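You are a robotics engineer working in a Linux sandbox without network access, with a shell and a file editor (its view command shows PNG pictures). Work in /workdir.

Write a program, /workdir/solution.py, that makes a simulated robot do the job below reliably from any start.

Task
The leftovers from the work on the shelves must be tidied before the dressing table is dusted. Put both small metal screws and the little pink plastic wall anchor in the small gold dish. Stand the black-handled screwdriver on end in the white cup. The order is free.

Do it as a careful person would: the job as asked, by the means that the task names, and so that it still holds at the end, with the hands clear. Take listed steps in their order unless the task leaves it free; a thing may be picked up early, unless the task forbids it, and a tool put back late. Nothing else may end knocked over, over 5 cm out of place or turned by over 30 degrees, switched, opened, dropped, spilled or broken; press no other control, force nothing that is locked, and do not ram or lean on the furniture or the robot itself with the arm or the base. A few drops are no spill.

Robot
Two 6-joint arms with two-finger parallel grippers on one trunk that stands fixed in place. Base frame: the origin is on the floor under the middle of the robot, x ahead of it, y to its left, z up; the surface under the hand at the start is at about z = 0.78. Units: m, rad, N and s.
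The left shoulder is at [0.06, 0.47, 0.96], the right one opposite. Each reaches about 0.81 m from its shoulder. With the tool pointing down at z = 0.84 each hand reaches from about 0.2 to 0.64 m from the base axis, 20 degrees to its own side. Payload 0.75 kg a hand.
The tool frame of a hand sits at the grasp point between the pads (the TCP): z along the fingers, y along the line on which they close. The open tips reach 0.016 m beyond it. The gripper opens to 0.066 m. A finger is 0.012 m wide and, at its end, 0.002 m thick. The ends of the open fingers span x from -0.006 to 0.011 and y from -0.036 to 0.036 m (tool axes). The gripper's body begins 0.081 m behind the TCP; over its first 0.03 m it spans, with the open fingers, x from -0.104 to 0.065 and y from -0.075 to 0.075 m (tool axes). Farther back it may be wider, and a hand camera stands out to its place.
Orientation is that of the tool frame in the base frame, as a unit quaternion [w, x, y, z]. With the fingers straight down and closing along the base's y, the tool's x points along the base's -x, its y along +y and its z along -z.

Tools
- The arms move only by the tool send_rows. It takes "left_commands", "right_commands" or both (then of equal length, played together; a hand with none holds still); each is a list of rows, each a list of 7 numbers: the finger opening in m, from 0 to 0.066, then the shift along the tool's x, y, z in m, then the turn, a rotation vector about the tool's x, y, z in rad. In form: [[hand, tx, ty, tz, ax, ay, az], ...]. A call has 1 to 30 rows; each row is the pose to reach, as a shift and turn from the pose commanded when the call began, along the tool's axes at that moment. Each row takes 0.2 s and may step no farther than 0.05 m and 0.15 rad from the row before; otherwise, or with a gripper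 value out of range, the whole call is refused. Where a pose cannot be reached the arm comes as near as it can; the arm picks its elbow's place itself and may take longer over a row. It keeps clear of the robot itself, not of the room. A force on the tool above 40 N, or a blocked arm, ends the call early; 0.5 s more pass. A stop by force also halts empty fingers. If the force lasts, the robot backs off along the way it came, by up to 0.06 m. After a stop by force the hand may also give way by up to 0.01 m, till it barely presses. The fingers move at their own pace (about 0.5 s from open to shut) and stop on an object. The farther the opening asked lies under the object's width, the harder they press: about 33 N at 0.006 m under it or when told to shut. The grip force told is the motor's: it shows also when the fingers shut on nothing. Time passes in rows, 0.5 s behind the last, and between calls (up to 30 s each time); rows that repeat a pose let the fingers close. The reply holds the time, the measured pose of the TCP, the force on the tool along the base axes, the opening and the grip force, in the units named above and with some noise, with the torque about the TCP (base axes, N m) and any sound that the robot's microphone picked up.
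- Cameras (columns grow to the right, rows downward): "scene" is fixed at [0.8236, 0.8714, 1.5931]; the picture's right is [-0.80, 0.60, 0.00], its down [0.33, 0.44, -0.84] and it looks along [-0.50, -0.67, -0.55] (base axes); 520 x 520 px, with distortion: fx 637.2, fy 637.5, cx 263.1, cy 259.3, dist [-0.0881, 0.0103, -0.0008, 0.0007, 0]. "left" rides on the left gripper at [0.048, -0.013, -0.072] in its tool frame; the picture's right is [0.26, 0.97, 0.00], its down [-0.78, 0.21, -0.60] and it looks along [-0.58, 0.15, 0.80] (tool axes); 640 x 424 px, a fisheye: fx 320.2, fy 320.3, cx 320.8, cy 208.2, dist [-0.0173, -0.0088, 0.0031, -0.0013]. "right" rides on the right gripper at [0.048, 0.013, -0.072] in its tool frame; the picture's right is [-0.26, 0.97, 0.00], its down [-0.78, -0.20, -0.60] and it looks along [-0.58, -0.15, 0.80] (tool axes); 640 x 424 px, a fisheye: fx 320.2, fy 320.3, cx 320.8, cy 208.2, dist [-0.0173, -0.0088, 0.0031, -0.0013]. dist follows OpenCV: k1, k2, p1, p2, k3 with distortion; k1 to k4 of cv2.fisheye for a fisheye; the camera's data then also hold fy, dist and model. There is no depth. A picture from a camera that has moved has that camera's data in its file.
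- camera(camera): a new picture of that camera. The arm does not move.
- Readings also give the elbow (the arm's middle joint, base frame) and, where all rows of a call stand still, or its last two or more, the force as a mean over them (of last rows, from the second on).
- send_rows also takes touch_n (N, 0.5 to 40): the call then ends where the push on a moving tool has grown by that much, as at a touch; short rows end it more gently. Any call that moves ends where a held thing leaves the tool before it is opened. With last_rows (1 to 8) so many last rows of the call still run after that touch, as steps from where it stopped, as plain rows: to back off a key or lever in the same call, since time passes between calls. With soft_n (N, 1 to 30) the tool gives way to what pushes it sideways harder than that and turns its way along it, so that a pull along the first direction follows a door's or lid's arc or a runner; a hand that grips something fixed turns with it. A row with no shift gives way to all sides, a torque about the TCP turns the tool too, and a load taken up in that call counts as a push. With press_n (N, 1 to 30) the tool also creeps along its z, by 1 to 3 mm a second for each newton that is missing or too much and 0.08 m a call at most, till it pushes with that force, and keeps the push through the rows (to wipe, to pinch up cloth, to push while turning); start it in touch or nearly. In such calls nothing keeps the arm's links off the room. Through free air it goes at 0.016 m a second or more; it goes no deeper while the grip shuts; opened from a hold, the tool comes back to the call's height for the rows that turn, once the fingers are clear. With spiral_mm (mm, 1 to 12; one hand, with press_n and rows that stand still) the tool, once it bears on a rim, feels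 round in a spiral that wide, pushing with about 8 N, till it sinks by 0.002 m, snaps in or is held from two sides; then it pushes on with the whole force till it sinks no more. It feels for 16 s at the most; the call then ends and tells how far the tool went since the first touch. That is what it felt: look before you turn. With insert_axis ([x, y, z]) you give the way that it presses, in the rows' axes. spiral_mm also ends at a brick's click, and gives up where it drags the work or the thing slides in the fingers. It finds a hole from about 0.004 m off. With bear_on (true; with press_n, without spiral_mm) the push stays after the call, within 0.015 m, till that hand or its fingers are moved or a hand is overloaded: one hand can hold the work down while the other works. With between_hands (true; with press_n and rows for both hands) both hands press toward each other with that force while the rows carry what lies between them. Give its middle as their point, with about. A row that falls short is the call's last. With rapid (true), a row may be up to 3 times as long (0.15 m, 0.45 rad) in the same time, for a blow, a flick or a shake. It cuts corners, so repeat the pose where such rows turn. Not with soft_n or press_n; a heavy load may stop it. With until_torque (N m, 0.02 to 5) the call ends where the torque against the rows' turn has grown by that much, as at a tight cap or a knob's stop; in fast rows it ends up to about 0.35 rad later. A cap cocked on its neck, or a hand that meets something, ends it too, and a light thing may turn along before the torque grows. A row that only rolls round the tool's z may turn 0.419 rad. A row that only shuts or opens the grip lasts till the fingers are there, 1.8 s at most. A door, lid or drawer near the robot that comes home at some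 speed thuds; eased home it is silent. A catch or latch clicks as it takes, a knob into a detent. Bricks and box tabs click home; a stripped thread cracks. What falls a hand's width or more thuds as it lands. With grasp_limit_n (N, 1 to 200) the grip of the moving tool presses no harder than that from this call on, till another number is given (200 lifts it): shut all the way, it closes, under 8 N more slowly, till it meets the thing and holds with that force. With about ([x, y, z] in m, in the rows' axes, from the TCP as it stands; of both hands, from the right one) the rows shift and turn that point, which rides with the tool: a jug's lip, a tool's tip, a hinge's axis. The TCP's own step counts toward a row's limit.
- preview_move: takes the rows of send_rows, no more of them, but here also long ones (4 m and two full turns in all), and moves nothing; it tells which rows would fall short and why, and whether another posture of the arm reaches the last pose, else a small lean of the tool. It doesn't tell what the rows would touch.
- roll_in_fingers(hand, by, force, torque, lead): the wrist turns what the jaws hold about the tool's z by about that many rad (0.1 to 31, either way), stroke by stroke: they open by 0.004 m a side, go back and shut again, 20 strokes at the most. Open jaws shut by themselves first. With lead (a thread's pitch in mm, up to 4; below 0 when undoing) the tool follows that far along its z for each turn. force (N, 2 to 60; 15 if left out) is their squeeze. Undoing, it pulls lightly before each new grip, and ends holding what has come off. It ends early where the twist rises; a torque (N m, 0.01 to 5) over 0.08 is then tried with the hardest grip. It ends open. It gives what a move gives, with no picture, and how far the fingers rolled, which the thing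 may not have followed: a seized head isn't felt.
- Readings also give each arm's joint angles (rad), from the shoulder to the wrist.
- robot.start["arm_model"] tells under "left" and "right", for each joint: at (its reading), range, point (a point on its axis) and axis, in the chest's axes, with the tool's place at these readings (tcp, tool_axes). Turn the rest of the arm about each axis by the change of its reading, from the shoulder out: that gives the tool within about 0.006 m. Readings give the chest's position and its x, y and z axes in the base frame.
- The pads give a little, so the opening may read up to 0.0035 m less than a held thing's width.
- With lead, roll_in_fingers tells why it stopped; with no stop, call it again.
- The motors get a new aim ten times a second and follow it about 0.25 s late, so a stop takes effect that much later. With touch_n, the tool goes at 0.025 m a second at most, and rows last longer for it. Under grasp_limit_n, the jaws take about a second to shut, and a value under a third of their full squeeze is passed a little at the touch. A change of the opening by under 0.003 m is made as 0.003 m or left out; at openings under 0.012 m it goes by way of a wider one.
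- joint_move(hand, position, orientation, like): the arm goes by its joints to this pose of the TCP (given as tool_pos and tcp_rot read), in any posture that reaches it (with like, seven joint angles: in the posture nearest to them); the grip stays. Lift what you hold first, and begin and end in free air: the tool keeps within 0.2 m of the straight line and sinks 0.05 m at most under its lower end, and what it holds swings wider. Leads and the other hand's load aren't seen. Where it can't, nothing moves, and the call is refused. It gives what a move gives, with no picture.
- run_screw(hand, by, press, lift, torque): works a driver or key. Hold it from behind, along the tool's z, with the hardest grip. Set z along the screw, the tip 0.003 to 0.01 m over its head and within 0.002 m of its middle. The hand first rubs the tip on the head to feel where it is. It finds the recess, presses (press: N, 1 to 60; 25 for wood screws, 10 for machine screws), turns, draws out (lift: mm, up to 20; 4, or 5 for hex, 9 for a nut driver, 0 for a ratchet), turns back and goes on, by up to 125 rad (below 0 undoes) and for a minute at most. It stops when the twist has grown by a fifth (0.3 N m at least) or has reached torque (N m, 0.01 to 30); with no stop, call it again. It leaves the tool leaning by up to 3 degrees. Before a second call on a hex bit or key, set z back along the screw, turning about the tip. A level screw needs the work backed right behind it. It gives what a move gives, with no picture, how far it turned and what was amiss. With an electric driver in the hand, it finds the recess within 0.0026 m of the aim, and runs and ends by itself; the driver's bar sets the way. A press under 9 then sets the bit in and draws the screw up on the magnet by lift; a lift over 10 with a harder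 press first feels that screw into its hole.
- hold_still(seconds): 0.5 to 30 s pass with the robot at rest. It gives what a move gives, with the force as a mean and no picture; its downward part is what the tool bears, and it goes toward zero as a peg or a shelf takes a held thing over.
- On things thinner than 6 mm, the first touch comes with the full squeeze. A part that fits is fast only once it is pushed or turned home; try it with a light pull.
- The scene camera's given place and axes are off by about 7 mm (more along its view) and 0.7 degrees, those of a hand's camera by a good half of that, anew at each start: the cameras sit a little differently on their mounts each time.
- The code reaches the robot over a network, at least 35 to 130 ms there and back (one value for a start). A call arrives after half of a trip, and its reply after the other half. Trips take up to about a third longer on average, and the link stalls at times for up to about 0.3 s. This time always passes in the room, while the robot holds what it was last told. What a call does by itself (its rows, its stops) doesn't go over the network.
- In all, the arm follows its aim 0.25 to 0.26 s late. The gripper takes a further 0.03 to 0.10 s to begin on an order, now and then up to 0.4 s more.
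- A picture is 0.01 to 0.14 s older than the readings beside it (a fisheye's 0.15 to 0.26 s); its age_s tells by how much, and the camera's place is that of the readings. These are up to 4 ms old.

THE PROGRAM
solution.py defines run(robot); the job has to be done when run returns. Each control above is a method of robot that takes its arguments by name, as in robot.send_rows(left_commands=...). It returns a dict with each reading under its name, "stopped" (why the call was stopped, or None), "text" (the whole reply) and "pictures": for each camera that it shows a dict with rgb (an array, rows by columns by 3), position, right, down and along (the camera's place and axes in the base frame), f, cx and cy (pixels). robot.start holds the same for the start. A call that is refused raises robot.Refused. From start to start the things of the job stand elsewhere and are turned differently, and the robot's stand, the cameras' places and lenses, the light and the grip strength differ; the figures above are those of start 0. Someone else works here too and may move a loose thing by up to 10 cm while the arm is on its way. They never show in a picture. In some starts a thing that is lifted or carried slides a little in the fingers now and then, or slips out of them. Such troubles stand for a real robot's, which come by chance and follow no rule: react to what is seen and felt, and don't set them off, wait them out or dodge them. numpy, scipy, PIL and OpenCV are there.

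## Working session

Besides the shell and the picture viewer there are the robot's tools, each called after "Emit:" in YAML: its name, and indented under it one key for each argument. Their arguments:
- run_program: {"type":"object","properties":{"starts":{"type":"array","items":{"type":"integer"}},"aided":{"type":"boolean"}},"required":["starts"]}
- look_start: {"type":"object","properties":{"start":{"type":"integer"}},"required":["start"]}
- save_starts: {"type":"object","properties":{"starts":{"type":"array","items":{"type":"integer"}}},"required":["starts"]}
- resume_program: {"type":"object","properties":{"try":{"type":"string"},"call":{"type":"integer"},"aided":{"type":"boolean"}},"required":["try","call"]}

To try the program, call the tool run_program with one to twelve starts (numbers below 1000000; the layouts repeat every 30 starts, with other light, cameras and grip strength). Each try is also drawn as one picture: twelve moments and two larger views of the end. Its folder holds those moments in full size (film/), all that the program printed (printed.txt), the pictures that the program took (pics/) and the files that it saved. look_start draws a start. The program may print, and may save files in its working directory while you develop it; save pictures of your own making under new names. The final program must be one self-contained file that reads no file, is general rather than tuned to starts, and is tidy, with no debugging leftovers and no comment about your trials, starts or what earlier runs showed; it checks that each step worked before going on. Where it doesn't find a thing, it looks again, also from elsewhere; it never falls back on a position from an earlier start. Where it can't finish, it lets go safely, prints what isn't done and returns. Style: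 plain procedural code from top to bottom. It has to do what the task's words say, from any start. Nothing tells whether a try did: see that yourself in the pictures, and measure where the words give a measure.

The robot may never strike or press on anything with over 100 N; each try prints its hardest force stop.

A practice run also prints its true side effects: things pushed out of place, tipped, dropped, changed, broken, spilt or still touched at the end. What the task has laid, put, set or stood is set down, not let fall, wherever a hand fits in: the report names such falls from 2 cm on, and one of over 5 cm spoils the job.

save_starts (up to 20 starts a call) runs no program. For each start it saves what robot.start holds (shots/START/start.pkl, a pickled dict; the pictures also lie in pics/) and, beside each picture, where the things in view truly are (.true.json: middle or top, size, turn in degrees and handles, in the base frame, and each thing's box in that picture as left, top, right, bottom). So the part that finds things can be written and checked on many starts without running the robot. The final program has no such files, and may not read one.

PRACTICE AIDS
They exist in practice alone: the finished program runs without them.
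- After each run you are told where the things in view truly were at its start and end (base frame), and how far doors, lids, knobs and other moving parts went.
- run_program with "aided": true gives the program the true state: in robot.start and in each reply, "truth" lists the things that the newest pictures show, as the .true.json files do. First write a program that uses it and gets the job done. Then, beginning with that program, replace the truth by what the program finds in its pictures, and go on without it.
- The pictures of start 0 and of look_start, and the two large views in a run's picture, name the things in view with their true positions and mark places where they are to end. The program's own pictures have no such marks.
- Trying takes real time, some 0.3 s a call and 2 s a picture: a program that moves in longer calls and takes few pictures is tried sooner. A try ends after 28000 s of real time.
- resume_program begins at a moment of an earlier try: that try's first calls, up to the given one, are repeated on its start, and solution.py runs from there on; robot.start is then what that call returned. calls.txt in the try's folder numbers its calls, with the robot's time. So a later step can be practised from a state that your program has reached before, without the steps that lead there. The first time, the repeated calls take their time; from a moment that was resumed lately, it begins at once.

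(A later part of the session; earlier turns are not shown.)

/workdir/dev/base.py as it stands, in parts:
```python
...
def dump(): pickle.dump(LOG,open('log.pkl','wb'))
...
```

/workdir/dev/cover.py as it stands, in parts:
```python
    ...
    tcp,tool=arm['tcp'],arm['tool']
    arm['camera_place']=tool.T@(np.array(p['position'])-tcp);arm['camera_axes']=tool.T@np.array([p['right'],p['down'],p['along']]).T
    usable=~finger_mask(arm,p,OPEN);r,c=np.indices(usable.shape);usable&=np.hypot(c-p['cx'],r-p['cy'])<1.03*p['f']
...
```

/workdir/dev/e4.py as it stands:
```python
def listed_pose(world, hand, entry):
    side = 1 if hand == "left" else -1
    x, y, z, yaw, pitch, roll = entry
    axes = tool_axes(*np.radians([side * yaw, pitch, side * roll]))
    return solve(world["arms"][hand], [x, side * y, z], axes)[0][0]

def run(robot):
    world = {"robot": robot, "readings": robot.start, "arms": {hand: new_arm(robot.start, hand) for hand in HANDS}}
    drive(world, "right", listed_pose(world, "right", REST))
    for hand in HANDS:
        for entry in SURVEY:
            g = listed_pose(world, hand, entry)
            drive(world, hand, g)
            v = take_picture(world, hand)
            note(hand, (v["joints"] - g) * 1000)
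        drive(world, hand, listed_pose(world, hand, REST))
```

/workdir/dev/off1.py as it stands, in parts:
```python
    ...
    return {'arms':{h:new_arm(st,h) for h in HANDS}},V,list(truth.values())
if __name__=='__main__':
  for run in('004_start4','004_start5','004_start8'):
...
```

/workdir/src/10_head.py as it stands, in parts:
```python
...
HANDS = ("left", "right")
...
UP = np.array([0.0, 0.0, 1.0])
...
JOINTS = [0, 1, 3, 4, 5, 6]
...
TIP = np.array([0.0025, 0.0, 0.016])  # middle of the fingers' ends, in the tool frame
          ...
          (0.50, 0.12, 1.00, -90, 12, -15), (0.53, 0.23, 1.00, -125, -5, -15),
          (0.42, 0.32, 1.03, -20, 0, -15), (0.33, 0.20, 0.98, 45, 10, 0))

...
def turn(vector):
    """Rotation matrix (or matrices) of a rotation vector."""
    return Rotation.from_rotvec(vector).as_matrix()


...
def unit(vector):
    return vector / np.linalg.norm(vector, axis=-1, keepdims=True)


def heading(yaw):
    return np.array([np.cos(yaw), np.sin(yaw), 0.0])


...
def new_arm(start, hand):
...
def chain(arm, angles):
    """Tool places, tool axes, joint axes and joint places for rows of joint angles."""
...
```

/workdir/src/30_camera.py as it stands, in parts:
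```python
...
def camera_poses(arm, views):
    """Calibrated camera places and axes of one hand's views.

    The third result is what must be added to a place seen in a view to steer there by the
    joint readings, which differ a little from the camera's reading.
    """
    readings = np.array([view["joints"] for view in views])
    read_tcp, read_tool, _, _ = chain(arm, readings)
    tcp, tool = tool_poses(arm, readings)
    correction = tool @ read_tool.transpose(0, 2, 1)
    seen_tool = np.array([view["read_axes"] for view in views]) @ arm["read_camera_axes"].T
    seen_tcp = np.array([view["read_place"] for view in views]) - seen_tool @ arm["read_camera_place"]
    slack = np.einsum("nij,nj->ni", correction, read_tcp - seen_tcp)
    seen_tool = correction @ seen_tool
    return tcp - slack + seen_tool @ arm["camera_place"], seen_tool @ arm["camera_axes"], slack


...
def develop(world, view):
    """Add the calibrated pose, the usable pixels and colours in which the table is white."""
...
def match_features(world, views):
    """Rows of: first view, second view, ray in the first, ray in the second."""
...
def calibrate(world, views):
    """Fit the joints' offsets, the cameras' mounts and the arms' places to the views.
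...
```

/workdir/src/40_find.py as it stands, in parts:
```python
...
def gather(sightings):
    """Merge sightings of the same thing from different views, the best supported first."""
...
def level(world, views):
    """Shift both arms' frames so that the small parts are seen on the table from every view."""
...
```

View /workdir/view/m.png

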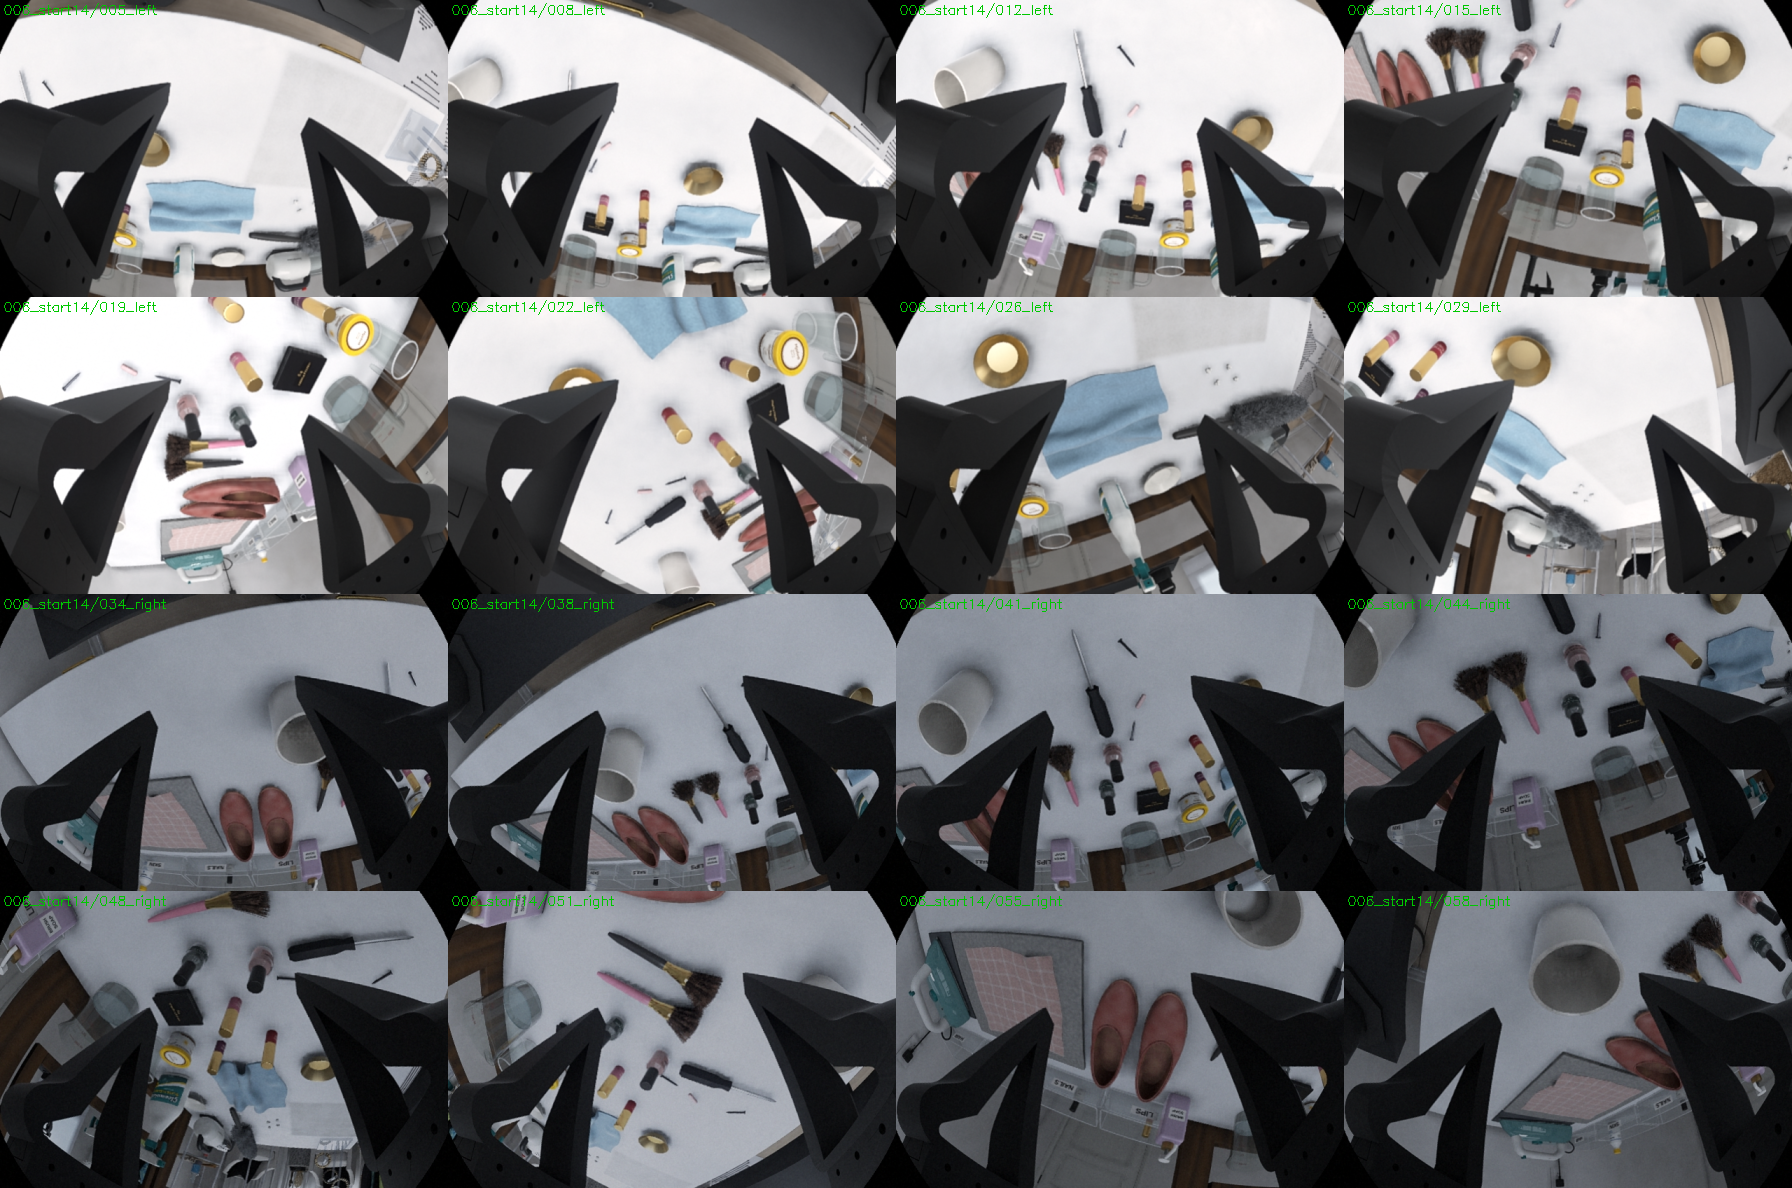

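```bash
cd /workdir && python - <<'E'
s=open('/workdir/src/10_head.py').read()
s=s.replace("(0.42, 0.32, 1.03, -20, 0, -15), (0.33, 0.20, 0.98, 45, 10, 0))","(0.38, 0.33, 1.02, -55, 0, -15), (0.33, 0.06, 1.00, 55, -5, 15))")
open('/workdir/src/10_head.py','w').write(s)
E
sed -i 's/^SURVEY=.*//' dev/cover.py && python dev/cover.py | sed -n 7,8p; cat src/*.py dev/e4.py dev/rec.py > solution.py
```

```text
Traceback (most recent call last):
  File "/workdir/dev/cover.py", line 13, in <module>
    for x,y,z,yaw,pi,ro in SURVEY+[PARK]:
                           ~~~~~~^~~~~~~
TypeError: can only concatenate tuple (not "list") to tuple
```

Emit:
run_program:
  starts: [30,35,36,55,57,59]
  aided: true

```text
start 30: the program ran to its end; ended at 65 s after 51 calls; force stops 0; side effects: none; picture: runs/007_start30/film.png
truly, at the start (base frame, m): wood screw middle [0.289, 0.293, 0.784], turned 154.0 degrees; gilt dish middle [0.382, 0.289, 0.792], turned -149.0 degrees; wood screw middle [0.432, 0.055, 0.784], turned -138.0 degrees; wall anchor middle [0.33, 0.002, 0.783], turned -33.0 degrees; screwdriver middle [0.278, 0.06, 0.79], turned -179.0 degrees; brush cup middle [0.329, -0.09, 0.833], turned 143.0 degrees; lipstick cap middle [0.54, 0.18, 0.83], turned 90.0 degrees; lipstick middle [0.54, 0.18, 0.814], turned 90.0 degrees; polish cap middle [0.53, 0.02, 0.821], turned 90.0 degrees; lipstick cap middle [0.65, 0.21, 0.83], turned 90.0 degrees; microfiber cloth middle [0.625, 0.39, 0.791], its own corners [[0.693, 0.281, 0.783], [0.713, 0.514, 0.784], [0.533, 0.501, 0.783], [0.554, 0.263, 0.785]], 69% lying open; nail polish middle [0.53, 0.02, 0.805], turned 90.0 degrees; lipstick cap middle [0.59, 0.1, 0.83], turned 90.0 degrees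; lipstick middle [0.65, 0.21, 0.814], turned 90.0 degrees; makeup brush middle [0.59, -0.07, 0.796], turned -180.0 degrees; lipstick middle [0.59, 0.1, 0.814], turned 90.0 degrees
truly, at the end (base frame, m): wood screw middle [0.289, 0.293, 0.784], turned 154.0 degrees; gilt dish middle [0.382, 0.289, 0.792], turned -149.0 degrees; wood screw middle [0.432, 0.055, 0.784], turned -138.0 degrees; wall anchor middle [0.33, 0.002, 0.783], turned -33.0 degrees; screwdriver middle [0.278, 0.06, 0.79], turned -179.0 degrees; brush cup middle [0.329, -0.09, 0.833], turned 143.0 degrees; bead bracelet middle [0.283, 0.853, 0.99], turned 90.0 degrees
truly, parts that move: glass cleaner trigger turns from 0 (shut) to 20 (open) degrees: -0 at the start, -0 to -0 on the way, -0 at the end; middle table drawer slides from 0 (shut) to 330 (open) mm: 0 at the start, 0 to 0 on the way, 0 at the end; soap pump slides from 0 (shut) to 13 (open) mm: -0 at the start, -0 to -0 on the way, -0 at the end

start 35: the program ran to its end; ended at 67 s after 51 calls; force stops 0; side effects: none; picture: runs/007_start35/film.png
truly, at the start (base frame, m): wood screw middle [0.452, 0.102, 0.784], turned -143.0 degrees; gilt dish middle [0.428, 0.227, 0.792], turned -41.0 degrees; wood screw middle [0.526, 0.165, 0.784], turned 169.0 degrees; wall anchor middle [0.328, -0.096, 0.783], turned -111.0 degrees; screwdriver middle [0.269, 0.087, 0.79], turned 116.0 degrees; brush cup middle [0.422, -0.268, 0.833], turned 83.0 degrees; lipstick cap middle [0.54, 0.13, 0.83], turned 90.0 degrees; lipstick middle [0.54, 0.13, 0.814], turned 90.0 degrees; polish cap middle [0.53, -0.03, 0.821], turned 90.0 degrees; lipstick cap middle [0.59, 0.05, 0.83], turned 90.0 degrees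; nail polish middle [0.53, -0.03, 0.805], turned 90.0 degrees; lipstick middle [0.59, 0.05, 0.814], turned 90.0 degrees; makeup brush middle [0.59, -0.12, 0.796], turned -180.0 degrees; makeup brush middle [0.59, -0.18, 0.796], turned 176.0 degrees; lipstick cap middle [0.65, 0.16, 0.83], turned 90.0 degrees; lipstick middle [0.65, 0.16, 0.814], turned 90.0 degrees
truly, at the end (base frame, m): wood screw middle [0.452, 0.102, 0.784], turned -143.0 degrees; gilt dish middle [0.428, 0.227, 0.792], turned -41.0 degrees; wood screw middle [0.526, 0.165, 0.784], turned 169.0 degrees; wall anchor middle [0.328, -0.096, 0.783], turned -111.0 degrees; screwdriver middle [0.269, 0.087, 0.79], turned 116.0 degrees; brush cup middle [0.422, -0.268, 0.833], turned 83.0 degrees
truly, parts that move: middle table drawer slides from 0 (shut) to 330 (open) mm: 0 at the start, 0 to 0 on the way, 0 at the end; glass cleaner trigger turns from 0 (shut) to 20 (open) degrees: -0 at the start, -0 to -0 on the way, -0 at the end; soap pump slides from 0 (shut) to 13 (open) mm: -0 at the start, -0 to -0 on the way, -0 at the end

start 36: the program ran to its end; ended at 64 s after 51 calls; force stops 0; side effects: none; picture: runs/007_start36/film.png
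truly, at the start (base frame, m): wood screw middle [0.418, 0.164, 0.784], turned 83.0 degrees; gilt dish middle [0.456, 0.255, 0.792], turned 84.0 degrees; wood screw middle [0.546, 0.223, 0.784], turned -40.0 degrees; wall anchor middle [0.408, 0.058, 0.783], turned -92.0 degrees; screwdriver middle [0.401, -0.109, 0.79], turned -13.0 degrees; brush cup middle [0.477, -0.227, 0.833], turned 60.0 degrees; lipstick cap middle [0.54, 0.18, 0.83], turned 90.0 degrees; lipstick middle [0.54, 0.18, 0.814], turned 90.0 degrees; polish cap middle [0.53, 0.02, 0.821], turned 90.0 degrees; lipstick cap middle [0.59, 0.1, 0.83], turned 90.0 degrees; nail polish middle [0.53, 0.02, 0.805], turned 90.0 degrees; makeup brush middle [0.59, -0.07, 0.796], turned -180.0 degrees; lipstick middle [0.59, 0.1, 0.814], turned 90.0 degrees; makeup brush middle [0.59, -0.13, 0.796], turned 176.0 degrees; lipstick cap middle [0.65, 0.21, 0.83], turned 90.0 degrees; polish cap middle [0.62, 0.0, 0.821], turned 110.0 degrees
truly, at the end (base frame, m): wood screw middle [0.418, 0.164, 0.784], turned 83.0 degrees; gilt dish middle [0.456, 0.255, 0.792], turned 84.0 degrees; wood screw middle [0.546, 0.223, 0.784], turned -40.0 degrees; wall anchor middle [0.408, 0.058, 0.783], turned -92.0 degrees; screwdriver middle [0.401, -0.109, 0.79], turned -13.0 degrees; brush cup middle [0.477, -0.227, 0.833], turned 60.0 degrees; bead bracelet middle [0.282, 0.853, 0.99], turned 90.0 degrees
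truly, parts that move: middle table drawer slides from 0 (shut) to 330 (open) mm: 0 at the start, 0 to 0 on the way, 0 at the end; soap pump slides from 0 (shut) to 13 (open) mm: -0 at the start, -0 to -0 on the way, -0 at the end

start 55: the program ran to its end; ended at 65 s after 51 calls; force stops 0; side effects: none; picture: runs/007_start55/film.png
truly, at the start (base frame, m): wood screw middle [0.515, 0.115, 0.784], turned -60.0 degrees; gilt dish middle [0.444, 0.25, 0.792], turned 37.0 degrees; wood screw middle [0.57, 0.001, 0.784], turned -171.0 degrees; wall anchor middle [0.491, -0.072, 0.783], turned 164.0 degrees; screwdriver middle [0.41, -0.211, 0.79], turned -92.0 degrees; brush cup middle [0.314, -0.196, 0.833], turned 127.0 degrees; polish cap middle [0.58, -0.08, 0.821], turned 90.0 degrees; lipstick cap middle [0.59, 0.08, 0.83], turned 90.0 degrees; nail polish middle [0.58, -0.08, 0.805], turned 90.0 degrees; lipstick middle [0.59, 0.08, 0.814], turned 90.0 degrees
truly, at the end (base frame, m): wood screw middle [0.515, 0.115, 0.784], turned -60.0 degrees; gilt dish middle [0.444, 0.25, 0.792], turned 37.0 degrees; wood screw middle [0.57, 0.001, 0.784], turned -171.0 degrees; wall anchor middle [0.491, -0.072, 0.783], turned 164.0 degrees; screwdriver middle [0.41, -0.211, 0.79], turned -92.0 degrees; brush cup middle [0.314, -0.196, 0.833], turned 127.0 degrees
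truly, parts that move: middle table drawer slides from 0 (shut) to 330 (open) mm: 0 at the start, 0 to 0 on the way, 0 at the end; left table drawer slides from 0 (shut) to 330 (open) mm: 0 at the start, 0 to 0 on the way, 0 at the end

start 57: the program ran to its end; ended at 64 s after 51 calls; force stops 0; side effects: none; picture: runs/007_start57/film.png
truly, at the start (base frame, m): wood screw middle [0.445, 0.082, 0.784], turned 10.0 degrees; gilt dish middle [0.285, 0.14, 0.792], turned 1.0 degrees; wood screw middle [0.475, 0.042, 0.784], turned 19.0 degrees; wall anchor middle [0.279, 0.067, 0.783], turned 12.0 degrees; screwdriver middle [0.397, -0.037, 0.79], turned 15.0 degrees; brush cup middle [0.434, -0.17, 0.833], turned -117.0 degrees; polish cap middle [0.53, -0.03, 0.821], turned 90.0 degrees; lipstick cap middle [0.54, 0.13, 0.83], turned 90.0 degrees; lipstick middle [0.54, 0.13, 0.814], turned 90.0 degrees; nail polish middle [0.53, -0.03, 0.805], turned 90.0 degrees; lipstick cap middle [0.59, 0.05, 0.83], turned 90.0 degrees; makeup brush middle [0.59, -0.12, 0.796], turned -180.0 degrees; makeup brush middle [0.59, -0.18, 0.796], turned 176.0 degrees; lipstick middle [0.59, 0.05, 0.814], turned 90.0 degrees; polish cap middle [0.62, -0.05, 0.821], turned 110.0 degrees
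truly, at the end (base frame, m): wood screw middle [0.445, 0.082, 0.784], turned 10.0 degrees; gilt dish middle [0.285, 0.14, 0.792], turned 1.0 degrees; wood screw middle [0.475, 0.042, 0.784], turned 19.0 degrees; wall anchor middle [0.279, 0.067, 0.783], turned 12.0 degrees; screwdriver middle [0.397, -0.037, 0.79], turned 15.0 degrees; brush cup middle [0.434, -0.17, 0.833], turned -117.0 degrees; bead bracelet middle [0.282, 0.803, 0.99], turned 90.0 degrees; bead bracelet middle [0.282, 0.817, 0.99], turned 90.0 degrees
truly, parts that move: middle table drawer slides from 0 (shut) to 330 (open) mm: 0 at the start, 0 to 0 on the way, 0 at the end; left table drawer slides from 0 (shut) to 330 (open) mm: 0 at the start, 0 to 0 on the way, 0 at the end; glass cleaner trigger turns from 0 (shut) to 20 (open) degrees: -0 at the start, -0 to -0 on the way, -0 at the end; soap pump slides from 0 (shut) to 13 (open) mm: -0 at the start, -0 to -0 on the way, -0 at the end

start 59: the program ran to its end; ended at 64 s after 51 calls; force stops 0; side effects: none; picture: runs/007_start59/film.png
truly, at the start (base frame, m): wood screw middle [0.371, 0.004, 0.784], turned 52.0 degrees; gilt dish middle [0.359, 0.301, 0.792], turned 130.0 degrees; wood screw middle [0.507, 0.07, 0.784], turned -95.0 degrees; wall anchor middle [0.406, 0.048, 0.783], turned -3.0 degrees; screwdriver middle [0.463, -0.053, 0.79], turned 80.0 degrees; brush cup middle [0.375, -0.271, 0.833], turned -112.0 degrees; polish cap middle [0.58, -0.03, 0.821], turned 90.0 degrees; lipstick cap middle [0.59, 0.13, 0.83], turned 90.0 degrees; nail polish middle [0.58, -0.03, 0.805], turned 90.0 degrees; lipstick middle [0.59, 0.13, 0.814], turned 90.0 degrees; makeup brush middle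 [0.64, -0.12, 0.796], turned -180.0 degrees; makeup brush middle [0.64, -0.18, 0.796], turned 176.0 degrees; lipstick cap middle [0.64, 0.05, 0.83], turned 90.0 degrees; middle table drawer middle [0.469, -0.051, 0.671], slid to 0.0 (shut 0.0, open 0.33)
truly, at the end (base frame, m): wood screw middle [0.371, 0.004, 0.784], turned 52.0 degrees; gilt dish middle [0.359, 0.301, 0.792], turned 130.0 degrees; wood screw middle [0.507, 0.07, 0.784], turned -95.0 degrees; wall anchor middle [0.406, 0.048, 0.783], turned -3.0 degrees; screwdriver middle [0.463, -0.053, 0.79], turned 80.0 degrees; brush cup middle [0.375, -0.271, 0.833], turned -112.0 degrees; bead bracelet middle [0.332, 0.803, 0.99], turned 90.0 degrees; bead bracelet middle [0.332, 0.817, 0.99], turned 90.0 degrees
truly, parts that move: middle table drawer slides from 0 (shut) to 330 (open) mm: 0 at the start, 0 to 0 on the way, 0 at the end; left table drawer slides from 0 (shut) to 330 (open) mm: 0 at the start, 0 to 0 on the way, 0 at the end; soap pump slides from 0 (shut) to 13 (open) mm: -0 at the start, -0 to -0 on the way, -0 at the end
```

```bash
cd /workdir && cat > dev/lib.py <<'E'
import sys,pickle,time,glob,json,os,numpy as np
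exec(''.join(open(f).read() for f in sorted(glob.glob('/workdir/src/*.py'))))
np.set_printoptions(precision=1,suppress=True,linewidth=190)
def note(*a): print('   #',*[np.round(x,4).tolist() if isinstance(x,(np.ndarray,float)) else x for x in a])
NAMES={'screw':'wood screw','anchor':'wall anchor','driver':'screwdriver','dish':'gilt dish','cup':'brush cup'}
def load(run):
    """log with pictures put back"""
    L=[e for e in pickle.load(open(f'/workdir/runs/{run}/log.pkl','rb')) if e[0]!='note']
    files=[f for f in sorted(glob.glob(f'/workdir/runs/{run}/pics/*.png'),key=lambda f:int(os.path.basename(f).split('_')[0])) if not os.path.basename(f).startswith('000')]
    k=0
    for n,kw,r in L[1:]:
        if n=='camera':
            p=r['pictures'][kw['camera']];assert kw['camera'] in files[k]
            p['rgb']=cv2.imread(files[k])[...,::-1].copy();p['file']=files[k];k+=1
    return L
def views_of(L):
    V=[]
    for i,(n,kw,r) in enumerate(L):
        if 'left_tool_pos' in r: last=r
        if n=='camera':
            h=kw['camera'];p=r['pictures'][h]
            V.append(dict(hand=h,picture=p,call=i,joints=np.array(last[h+'_joint angles'])[JOINTS],opening=last[h+'_width'],read_place=np.array(p['position']),read_axes=Rotation.from_matrix(np.array([p['right'],p['down'],p['along']]).T).as_matrix()))
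    return V
def truth_of(run):
    k=int(run.split('start')[1])%30;T={}
    for c in ['scene','left','right']:
        for t in json.load(open(f'/workdir/shots/{k}/pics/000_{c}.true.json'))['things']:
            T.setdefault((t['name'],tuple(t['centre'])),t)
    return list(T.values())
def calibrated(run,fresh=False):
    L=load(run);V=views_of(L);f=f'/workdir/runs/{run}/arms.pkl'
    w={'arms':{h:new_arm(L[0][2],h) for h in HANDS},'readings':[r for n,k,r in L if 'left_tool_pos' in r][-1]}
    if os.path.exists(f) and not fresh:
        w['arms']=pickle.load(open(f,'rb'))
    else:
        w['miss']=calibrate(w,V[:16]);level(w,V[:16]);pickle.dump(w['arms'],open(f,'wb'))
    for v in V: develop(w,v)
    return w,V,L
E
cat > dev/off2.py <<'E'
exec(open('/workdir/dev/lib.py').read())
for run in sys.argv[1:]:
    w,V,L=calibrated(run,True);T=truth_of(run)
    print(run,round(w['miss'],2),[(np.degrees(a['offsets'][3:]),a['shift']*1000,(a['camera_place']-a['read_camera_place'])*1000) for a in w['arms'].values()])
    th=gather([o for v in V[:16] for f in(see_parts,see_driver,see_dish,see_cup) for o in f(v)])
    out=[]
    for o in th:
        n=NAMES[o['kind']]
        c=min([x for x in T if x['name']==n],key=lambda x:np.linalg.norm(np.array(x['centre'][:2])-o['place'][:2]))
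        P=o['place']+(heading(o['yaw'])*0.043 if n=='screwdriver' else 0)
        e=(P[:2]-c['centre'][:2])*1000
        out.append(f"{o['kind']}x{len(o['sightings'])} "+(f"{e} {(round(np.degrees(o['yaw'])-c['yaw'])+90)%180-90 if n[0]!='b' and n[0]!='g' else ''}" if np.abs(e).max()<15 else f"FALSE({o['place'][0]:.2f},{o['place'][1]:.2f})"))
    print('    ','; '.join(out))
E
python dev/off2.py 006_start14 $(cd runs; ls -d 007*)
```

```text
006_start14 1.55 [(array([-5.1,  0.7, -0.7]), array([ -0.3, -15.7,   1.8]), array([-3.2, -6.4, -1. ])), (array([-4.4, -0. ,  0.6]), array([ 0.3, 15.7, -6. ]), array([-2.1,  0.4,  1.2]))]
     dishx7 [ 1.7 -1.4] ; driverx6 [10.1  2.7] 0; screwx6 [8.6 0.8] -1; cupx5 [3.1 9.5] ; anchorx5 [8.3 0.5] 1; screwx4 [7.6 0.3] -1; dishx2 [13.6 -8.8] ; screwx1 FALSE(0.72,0.16); driverx1 FALSE(0.60,-0.04); driverx1 FALSE(0.61,-0.03); screwx1 FALSE(0.72,0.15)
007_start30 0.93 [(array([ 0.7, -0.8,  2.3]), array([2.8, 0.8, 0.9]), array([ 7.8, -2.6, -6.4])), (array([-1. , -2. ,  1.4]), array([-2.8, -0.8,  1.4]), array([ 6.2, -0.9, -4.4]))]
     anchorx10 [ 6.1 -2.8] 0; screwx9 [ 7.9 -1.1] -2; dishx9 [ 6.  -3.6] ; driverx6 [ 8.6 -3.3] 1; cupx5 [ 5.7 -2.7] ; screwx5 [ 8.2 -3.2] 0; driverx1 FALSE(0.60,0.01); driverx1 FALSE(0.58,0.09); cupx1 FALSE(0.59,-0.04)
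007_start35 1.1 [(array([-2.3, -0.5, -4.6]), array([-0.4, -4.9, -0.1]), array([ 1.2, -3.6,  2.4])), (array([-1.2, -0.3, -1.6]), array([ 0.4,  4.9, -0.9]), array([-1.9, -0.8,  3.4]))]
     dishx8 [ 1.4 -0.4] ; screwx8 [4.3 2. ] -1; screwx7 [5.2 3. ] -1; driverx6 [ 5.3 -1. ] 0; anchorx6 [4.8 2.4] 0; cupx6 [2.9 2.7] ; screwx3 FALSE(0.72,0.15); driverx1 FALSE(0.60,-0.04); screwx1 FALSE(0.72,0.15); driverx1 FALSE(0.60,-0.03); cupx1 FALSE(0.65,0.41); cupx1 FALSE(0.64,0.33)
007_start36 1.22 [(array([ 0.3, -0.1,  2.1]), array([-2.7,  3.9, -1.9]), array([-2.4, -3.7,  1. ])), (array([ 2.6, -0.4, -3.7]), array([ 2.7, -3.9,  1.9]), array([-2.9, -1. ,  2.7]))]
     cupx8 [2.6 2.9] ; anchorx8 [-1.2  2.2] 0; dishx8 [-3.4  0.5] ; screwx5 [-2.7  3.1] -2; screwx4 [-2.2 -0.9] 0; driverx3 [-0.   3.1] 1; screwx2 FALSE(0.72,0.20); screwx1 FALSE(0.47,-0.13); cupx1 FALSE(0.58,0.19); cupx1 FALSE(0.65,0.06)
007_start55 1.2 [(array([-3. , -2.6, -1.9]), array([-6.5, -6.2,  0.1]), array([-1.2,  5.1, -0.9])), (array([-0.8, -0.1,  1.1]), array([ 6.5,  6.2, -0.8]), array([-2.4,  0.9, -3. ]))]
     screwx12 [8.9 4.1] -1; anchorx9 [8.3 3.8] 0; screwx9 [5.2 5.1] -3; dishx8 [3.2 1.7] ; cupx4 [9.2 4.1] ; driverx4 [8.  5.3] 1; driverx4 FALSE(0.66,-0.09); screwx1 FALSE(0.23,0.50); screwx1 FALSE(0.26,-0.17); cupx1 FALSE(0.62,0.12); cupx1 FALSE(0.52,-0.03)
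007_start57 1.45 [(array([ 3.5, -0.7, -0.1]), array([ 0.6,  7.4, -1.3]), array([ 4.4,  2.8, -3.8])), (array([ 2.3, -0.7, -0.3]), array([-0.6, -7.4,  4.7]), array([-4.1,  1.3,  6.1]))]
     screwx9 [-2.7 -3.1] -1; screwx8 [-2.8 -3.7] -1; dishx8 [-1.4 -3.1] ; cupx7 [ 0.7 -4. ] ; anchorx7 [-1.2 -2.2] 0; driverx6 [-2.6 -3.2] 1; screwx1 FALSE(0.71,0.15); screwx1 FALSE(0.72,0.50)
007_start59 1.26 [(array([-0.6,  2.8,  3.4]), array([-4. ,  3.3, -0.2]), array([ 2.1, -0.5, -1. ])), (array([ 2.9,  2. , -3. ]), array([ 4. , -3.3, -1.2]), array([  4.8,   6.5, -11.5]))]
     screwx10 [-10.3   6.7] -1; dishx9 [-12.4   2.2] ; screwx7 [-10.    2.3] 0; anchorx7 [-9.6  3.7] 1; cupx5 [-6.2  5.4] ; driverx4 [-9.5  2.9] 0; driverx2 FALSE(0.64,-0.04); screwx1 FALSE(0.25,-0.52); driverx1 FALSE(0.71,0.06); screwx1 FALSE(0.23,0.50); cupx1 FALSE(0.61,-0.07)
```

```bash
cd /workdir && cat > dev/off3.py <<'E'
exec(open('/workdir/dev/lib.py').read())
for run in sys.argv[1:]:
    w,V,L=calibrated(run);T=truth_of(run)
    M=match_features(w,V[:16]);a,b=M[:,0].astype(int),M[:,1].astype(int)
    P=np.array([v['place'] for v in V]);A=np.array([v['axes'] for v in V])
    ra=np.einsum('nij,nj->ni',A[a],M[:,2:5]);rb=np.einsum('nij,nj->ni',A[b],M[:,5:8])
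    ca,cb=np.cross(P[b]-P[a],ra),np.cross(P[b]-P[a],rb)
    miss=320*np.sum(ca*rb,1)/np.sqrt(np.sum(ca**2+cb**2,1))
    for nm,m in(('LL',b<8),('RR',a>=8),('LR',(a<8)&(b>=8))):
        g=np.abs(miss[m])<6
        print(run,nm,m.sum(),g.sum(),np.median(np.abs(miss[m][g])).round(2))
    th=gather([o for v in V[:16] for f in(see_parts,see_driver,see_dish,see_cup) for o in f(v)])
    for o in th[:7]:
        n=NAMES[o['kind']]
        c=min([x for x in T if x['name']==n],key=lambda x:np.linalg.norm(np.array(x['centre'][:2])-o['place'][:2]))
        print(o['kind'],c['centre'][:2],' '.join(f"{[id(v) for v in V].index(id(s['view']))}:{((s['place']+(heading(o['yaw'])*0.043 if n=='screwdriver' else 0))[:2]-c['centre'][:2])*1000}" for s in sorted(o['sightings'],key=lambda s:s['view']['call'])))
E
python dev/off3.py 006_start14 007_start59 007_start57
```

```text
006_start14 LL 942 535 0.8
006_start14 RR 1039 693 0.46
006_start14 LR 1304 558 1.05
dish [0.448, 0.222] 0:[-2.9 -1.6] 1:[ 0.6 -2.7] 2:[ 2.9 -2.2] 3:[ 1.6 -1.5] 6:[0.8 0. ] 7:[ 1.8 -1.1] 11:[ 9.9 -2.5]
driver [0.405, -0.049] 2:[11.2 -0.1] 5:[7.9 1.7] 9:[8.7 7.3] 10:[9.3 6.4] 12:[10.9  1.9] 13:[11.6 -0. ]
screw [0.497, 0.01] 2:[ 9.1 -0.8] 3:[ 8.1 -0.4] 5:[6.7 0.8] 10:[8.  3.2] 11:[8.6 2.5] 13:[11.5 -0.9]
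cup [0.376, -0.239] 8:[2.2 6.7] 9:[ 1.  10.4] 10:[ 3.4 11. ] 14:[4.6 5.2] 15:[ 3.  10.7]
anchor [0.442, 0.024] 1:[ 8.8 -1.3] 2:[ 7.5 -1.5] 5:[ 5.2 -1.5] 10:[8.5 5.1] 13:[12.2  0.8]
screw [0.356, 0.009] 2:[ 6.7 -3.8] 5:[ 3.9 -4.4] 10:[7.7 6.1] 13:[12.9  1.4]
dish [0.448, 0.222] 12:[12.6 -7.4] 13:[ 15.8 -11.8]
007_start59 LL 1022 614 0.54
007_start59 RR 889 546 0.39
007_start59 LR 1455 654 0.65
screw [0.507, 0.069] 1:[-9.   6.6] 2:[-10.7   6.1] 3:[-10.8   6. ] 4:[-10.4   6.5] 5:[-9.8  7.5] 10:[-11.3   7.2] 11:[-10.6   6.1] 12:[-9.6  7.1] 13:[-8.9  7.5] 15:[-11.3   7.2]
dish [0.359, 0.301] 0:[-13.3   3.7] 1:[-14.5   1.5] 2:[-13.3   1. ] 3:[-12.6   0.6] 5:[-10.    3.5] 6:[-12.    4.6] 7:[-12.1  -0. ] 9:[-13.7  -4.6] 10:[-11.7  -5. ]
screw [0.371, 0.004] 2:[-10.4   3.2] 4:[-11.3   1.7] 5:[-11.2   1.5] 7:[-9.7  3.2] 10:[-9.9  2.5] 13:[-7.6 -0.5] 15:[-9.6  2.6]
anchor [0.406, 0.048] 1:[-8.5  3.9] 2:[-10.   4.] 4:[-10.    3.4] 5:[-11.    2.9] 7:[-9.  4.] 10:[-9.5  3.9] 15:[-9.5  3.7]
cup [0.375, -0.271] 8:[-6.5  4.5] 9:[-7.5  5.7] 10:[-5.6  7. ] 14:[-5.8  4.3] 15:[-6.1  6.6]
driver [0.463, -0.053] 5:[-10.4   0.7] 9:[-12.1   3.9] 11:[-9.6  3.5] 13:[-7.2  2.6]
driver [0.463, -0.053] 2:[130.9  20.9] 7:[132.2  23.1]
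007_start57 LL 832 519 0.69
007_start57 RR 1090 686 0.44
007_start57 LR 1186 512 0.88
screw [0.475, 0.041] 1:[-1.5 -4. ] 2:[-2.8 -4. ] 3:[-2.1 -4.3] 4:[-2.5 -3.9] 5:[-3.5 -1.6] 10:[-3.3 -2.5] 11:[-2.4 -2.3] 13:[-3.7 -1.2] 15:[-2.6 -2.8]
screw [0.445, 0.082] 1:[-2.1 -4. ] 2:[-3. -4.] 3:[-2.5 -4.8] 4:[-2.2 -4. ] 5:[-2.7 -1.7] 7:[-2.6 -4. ] 10:[-4.1 -3.3] 13:[-4.  -2.8]
dish [0.285, 0.14] 0:[1.1 2.7] 1:[-1.7 -2.7] 2:[-1.3 -3. ] 6:[3.3 2.5] 7:[-0.6 -2.7] 9:[-3.8 -6.5] 10:[-3.5 -6.6] 13:[  0.6 -11.2]
cup [0.434, -0.17] 3:[-2.3 -6.1] 4:[-5.5 -6.6] 5:[-5.5 -3.4] 9:[ 2.  -3.8] 11:[ 1.2 -3.9] 14:[1.9 0.6] 15:[ 1.1 -4.5]
anchor [0.279, 0.067] 0:[1.5 0.8] 1:[-0.5 -1.5] 2:[-1.5 -1.7] 7:[-1.4 -1.3] 8:[-1.7 -3.8] 9:[-1.6 -4.4] 10:[-2.3 -4.1]
driver [0.397, -0.037] 2:[-3.2 -1.9] 5:[-5.6  1.3] 9:[-1.4 -3.5] 10:[-1.5 -3.2] 12:[-3.8 -5. ] 15:[-1.6 -4. ]
screw [0.475, 0.041] 5:[237.8 108.7]
```

```bash
cd /workdir && cat > dev/off4.py <<'E'
exec(open('/workdir/dev/lib.py').read())
import copy
def prep(run):
    f=f'runs/{run}/prep.pkl'
    if os.path.exists(f): return pickle.load(open(f,'rb'))
    w,V,L=calibrated(run);T=truth_of(run);V=V[:16]
    M=match_features(w,V)
    th=gather([o for v in V for f_ in(see_parts,see_dish,see_cup) for o in f_(v)])
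    obs=[]
    for o in th:
        c=min([x for x in T if x['name']==NAMES[o['kind']]],key=lambda x:np.linalg.norm(np.array(x['centre'][:2])-o['place'][:2]))
        if np.linalg.norm(o['place'][:2]-c['centre'][:2])>0.025: continue
        for s in o['sightings']:
            v=s['view'];obs.append(([id(x) for x in V].index(id(v)),unit((s['place']-v['place'])@v['axes']),np.r_[c['centre'][:2],s['place'][2]],o['kind']))
    V=[{k:(x if k!='picture' else {a:b for a,b in x.items() if a!='rgb'}) for k,x in v.items() if k not in('colours','usable')} for v in V]
    out=(w['arms'],V,M,obs);pickle.dump(out,open(f,'wb'));return out
def fit(run,pri,show=False):
    arms,V,M,obs=prep(run);arms=copy.deepcopy(arms)
    tips={h:(TIP-a['camera_place'])@a['camera_axes'] for h,a in arms.items()}
    own={h:[v for v in V if v['hand']==h] for h in HANDS}
    names=['j3','w3','cam','shift','sag','f','pp','base','view']
    size=dict(j3=3,w3=3,cam=3,shift=3,sag=3,f=1,pp=2,base=3,view=48)
    names=[n for n in names if n in pri];spread=np.concatenate([np.resize(pri[n],size[n]) for n in names]*2)
    def parts(x):
        out=[]
        for p in (x*spread).reshape(2,-1):
            d={n:np.zeros(size[n]) for n in size};k=0
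            for n in names: d[n]=p[k:k+size[n]];k+=size[n]
            out.append(d)
        return out
    def poses(x):
        P=[];A=[];F=[]
        for h,d in zip(HANDS,parts(x)):
            a=arms[h];q=np.array([v['joints'] for v in own[h]]);tcp,tool,ax,pt=chain(a,q)
            lever=np.cross(tcp[:,None]-0.08*tool[:,None,:,2]-pt,-UP);lever=np.sum(lever*ax,2)
            off=np.tile(np.r_[d['j3'],d['w3']],(8,1));off[:,[1,2,4]]+=lever[:,[1,2,4]]*d['sag']
            a['offsets']=off;a['shift']=d['shift'];a['camera_axes']=a['read_camera_axes']@turn(d['cam']);a['camera_place']=TIP-a['camera_axes']@tips[h]
            p,R,_=camera_poses(a,own[h]);B=turn(d['base']);c=np.array([0.4,0,1.0]);p=(p-c)@B.T+c;R=B@R
            vv=d['view'].reshape(8,6);p=p+vv[:,:3];R=turn(vv[:,3:])@R
            P.append(p);A.append(R);F.append(np.tile(np.r_[d['f'],d['pp']],(8,1)))
        return np.vstack(P),np.vstack(A),np.vstack(F)
    def fix(r,F):
        if not F.any(): return r
        th=np.arccos(r[:,2]);u=unit(r[:,:2])*th[:,None];u=u*(1+F[:,:1])+F[:,1:];th=np.linalg.norm(u,axis=1)
        return np.c_[unit(u)*np.sin(th)[:,None],np.cos(th)]
    def misses(x):
        P,A,F=poses(x);a,b=M[:,0].astype(int),M[:,1].astype(int)
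        ra=np.einsum('nij,nj->ni',A[a],fix(M[:,2:5],F[a]));rb=np.einsum('nij,nj->ni',A[b],fix(M[:,5:8],F[b]))
        ca,cb=np.cross(P[b]-P[a],ra),np.cross(P[b]-P[a],rb)
        return 320*np.sum(ca*rb,1)/np.sqrt(np.sum(ca**2+cb**2,1))
    def res(x,s):
        m=misses(x);return np.r_[s*np.sign(m)*np.sqrt(np.log1p((m/s)**2)),x]
    x=np.zeros(len(spread));M=M[np.abs(misses(x))<70]
    for s in(12,4,1.2): x=least_squares(res,x,args=(s,),max_nfev=25).x
    m=np.abs(misses(x));P,A,F=poses(x)
    i=np.array([o[0] for o in obs]);r=np.einsum('nij,nj->ni',A[i],fix(np.array([o[1] for o in obs]),F[i]));T=np.array([o[2] for o in obs])
    def tr(y):
        p=P[i]+y[:3];X=p+r*((T[:,2]-p[:,2])/r[:,2])[:,None];return ((X-T)[:,:2]*1000).ravel()
    s=least_squares(tr,np.zeros(3),x_scale=0.001)
    print(f'   in1px {np.sum(m<1)} med {np.median(m[m<6]):.2f} truth rms {np.sqrt(np.mean(s.fun**2)):.2f} max {np.abs(s.fun).max():.1f}',s.x*1000,end=' ')
    if show:
        for d in parts(x): print('\n       ',{n:np.round(d[n]*1000,0).tolist() for n in names if n!='view'},end='')
    print()
    return parts(x)
if __name__=='__main__':
  base=dict(j3=0.001,w3=0.05,cam=0.005,shift=0.005)
  for run in sys.argv[1:]:
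    print(run)
    for nm,p in dict(A={},B=dict(j3=0.02),C=dict(j3=0.02,sag=0.05),E=dict(f=0.01,pp=0.01),F=dict(base=0.02),ALL=dict(j3=0.02,sag=0.05,f=0.01,pp=0.01,base=0.02)).items():
        print(nm,end='');fit(run,{**base,**p},nm=='ALL')
E
python dev/off4.py 006_start14 007_start59 007_start57 007_start55
```

```text
006_start14
A   in1px 1103 med 0.67 truth rms 4.09 max 9.3 [-7.7 -1.4  1.9] 
B   in1px 1262 med 0.47 truth rms 1.49 max 3.4 [1.2 0.6 5.5] 
C   in1px 1241 med 0.52 truth rms 2.20 max 6.9 [0.7 2.4 5.7] 
E   in1px 1110 med 0.65 truth rms 3.81 max 8.1 [-8.5 -1.5  3.4] 
F   in1px 1220 med 0.52 truth rms 2.09 max 6.7 [-11.8  -0.1  -0.2] 
ALL   in1px 1238 med 0.49 truth rms 2.00 max 6.6 [-0.   2.1 10. ] 
        {'j3': [26.0, 28.0, -11.0], 'w3': [-88.0, -1.0, -13.0], 'cam': [-2.0, 1.0, 1.0], 'shift': [-0.0, -4.0, 3.0], 'sag': [-6.0, 4.0, 18.0], 'f': [-2.0], 'pp': [4.0, -2.0], 'base': [-2.0, 7.0, -1.0]}
        {'j3': [19.0, -1.0, 21.0], 'w3': [-71.0, -17.0, 9.0], 'cam': [-11.0, -1.0, -0.0], 'shift': [0.0, 4.0, -3.0], 'sag': [7.0, 5.0, 34.0], 'f': [-4.0], 'pp': [1.0, -4.0], 'base': [2.0, -7.0, 1.0]}
007_start59
A   in1px 1246 med 0.52 truth rms 2.48 max 7.0 [ 9.7 -3.9  0.5] 
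B   in1px 1261 med 0.51 truth rms 1.94 max 6.3 [ 8.1 -1.6  1.7] 
C   in1px 1254 med 0.49 truth rms 1.88 max 6.9 [7.1 0.3 1.8] 
E   in1px 1251 med 0.52 truth rms 2.40 max 7.3 [ 9.1 -3.9  0.6] 
F   in1px 1249 med 0.51 truth rms 2.48 max 7.4 [11.  -3.9  0.8] 
ALL   in1px 1260 med 0.50 truth rms 1.86 max 6.5 [6.8 0.2 8.8] 
        {'j3': [1.0, 22.0, -3.0], 'w3': [-11.0, 41.0, 57.0], 'cam': [-9.0, -2.0, -3.0], 'shift': [-1.0, 2.0, 3.0], 'sag': [-5.0, -1.0, 36.0], 'f': [-5.0], 'pp': [1.0, -2.0], 'base': [-6.0, -0.0, -1.0]}
        {'j3': [-16.0, -10.0, 9.0], 'w3': [51.0, 29.0, -52.0], 'cam': [-6.0, -3.0, -3.0], 'shift': [1.0, -2.0, -3.0], 'sag': [18.0, 11.0, -7.0], 'f': [-4.0], 'pp': [5.0, -3.0], 'base': [6.0, 0.0, 1.0]}
007_start57
A   in1px 1113 med 0.60 truth rms 2.26 max 7.9 [1.7 3.3 1.7] 
B   in1px 1163 med 0.52 truth rms 1.74 max 7.4 [-2.9  2.1  2.1] 
C   in1px 1185 med 0.53 truth rms 1.90 max 7.5 [-0.4  0.4 -0. ] 
E   in1px 1130 med 0.58 truth rms 2.25 max 8.7 [2.7 3.2 0.1] 
F   in1px 1178 med 0.53 truth rms 1.63 max 6.8 [5.5 2.9 2.7] 
ALL   in1px 1199 med 0.50 truth rms 1.58 max 7.0 [1.  0.1 9.1] 
        {'j3': [-19.0, -11.0, 4.0], 'w3': [66.0, -17.0, -7.0], 'cam': [-6.0, 4.0, 3.0], 'shift': [1.0, 3.0, -0.0], 'sag': [14.0, 67.0, 38.0], 'f': [-5.0], 'pp': [0.0, -7.0], 'base': [-11.0, -9.0, -2.0]}
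        {'j3': [-10.0, -2.0, -2.0], 'w3': [38.0, -21.0, 0.0], 'cam': [-3.0, -2.0, -2.0], 'shift': [-1.0, -3.0, 0.0], 'sag': [3.0, 30.0, 53.0], 'f': [-3.0], 'pp': [7.0, -4.0], 'base': [11.0, 9.0, 2.0]}
007_start55
A   in1px 1643 med 0.55 truth rms 2.22 max 5.9 [-7.1 -3.7 -0.2] 
B   in1px 1676 med 0.49 truth rms 1.48 max 4.2 [-5.3  1.7 -2.1] 
C   in1px 1680 med 0.49 truth rms 1.43 max 4.6 [-4.2  1.8 -1.3] 
E   in1px 1677 med 0.54 truth rms 2.28 max 7.4 [-7.4 -3.8  0.6] 
F   in1px 1660 med 0.52 truth rms 1.98 max 6.4 [-10.1  -4.   -1.1] 
ALL   in1px 1682 med 0.51 truth rms 1.70 max 7.6 [-5.8  0.7 12.8] 
        {'j3': [18.0, 15.0, -13.0], 'w3': [-54.0, -47.0, -32.0], 'cam': [-11.0, 4.0, 4.0], 'shift': [-1.0, -1.0, -4.0], 'sag': [-1.0, 20.0, 50.0], 'f': [-4.0], 'pp': [2.0, -8.0], 'base': [-12.0, 7.0, -3.0]}
        {'j3': [-1.0, 21.0, -7.0], 'w3': [-14.0, -15.0, 21.0], 'cam': [-9.0, -2.0, -1.0], 'shift': [1.0, 1.0, 4.0], 'sag': [2.0, 40.0, 46.0], 'f': [-10.0], 'pp': [3.0, -10.0], 'base': [12.0, -7.0, 3.0]}
```

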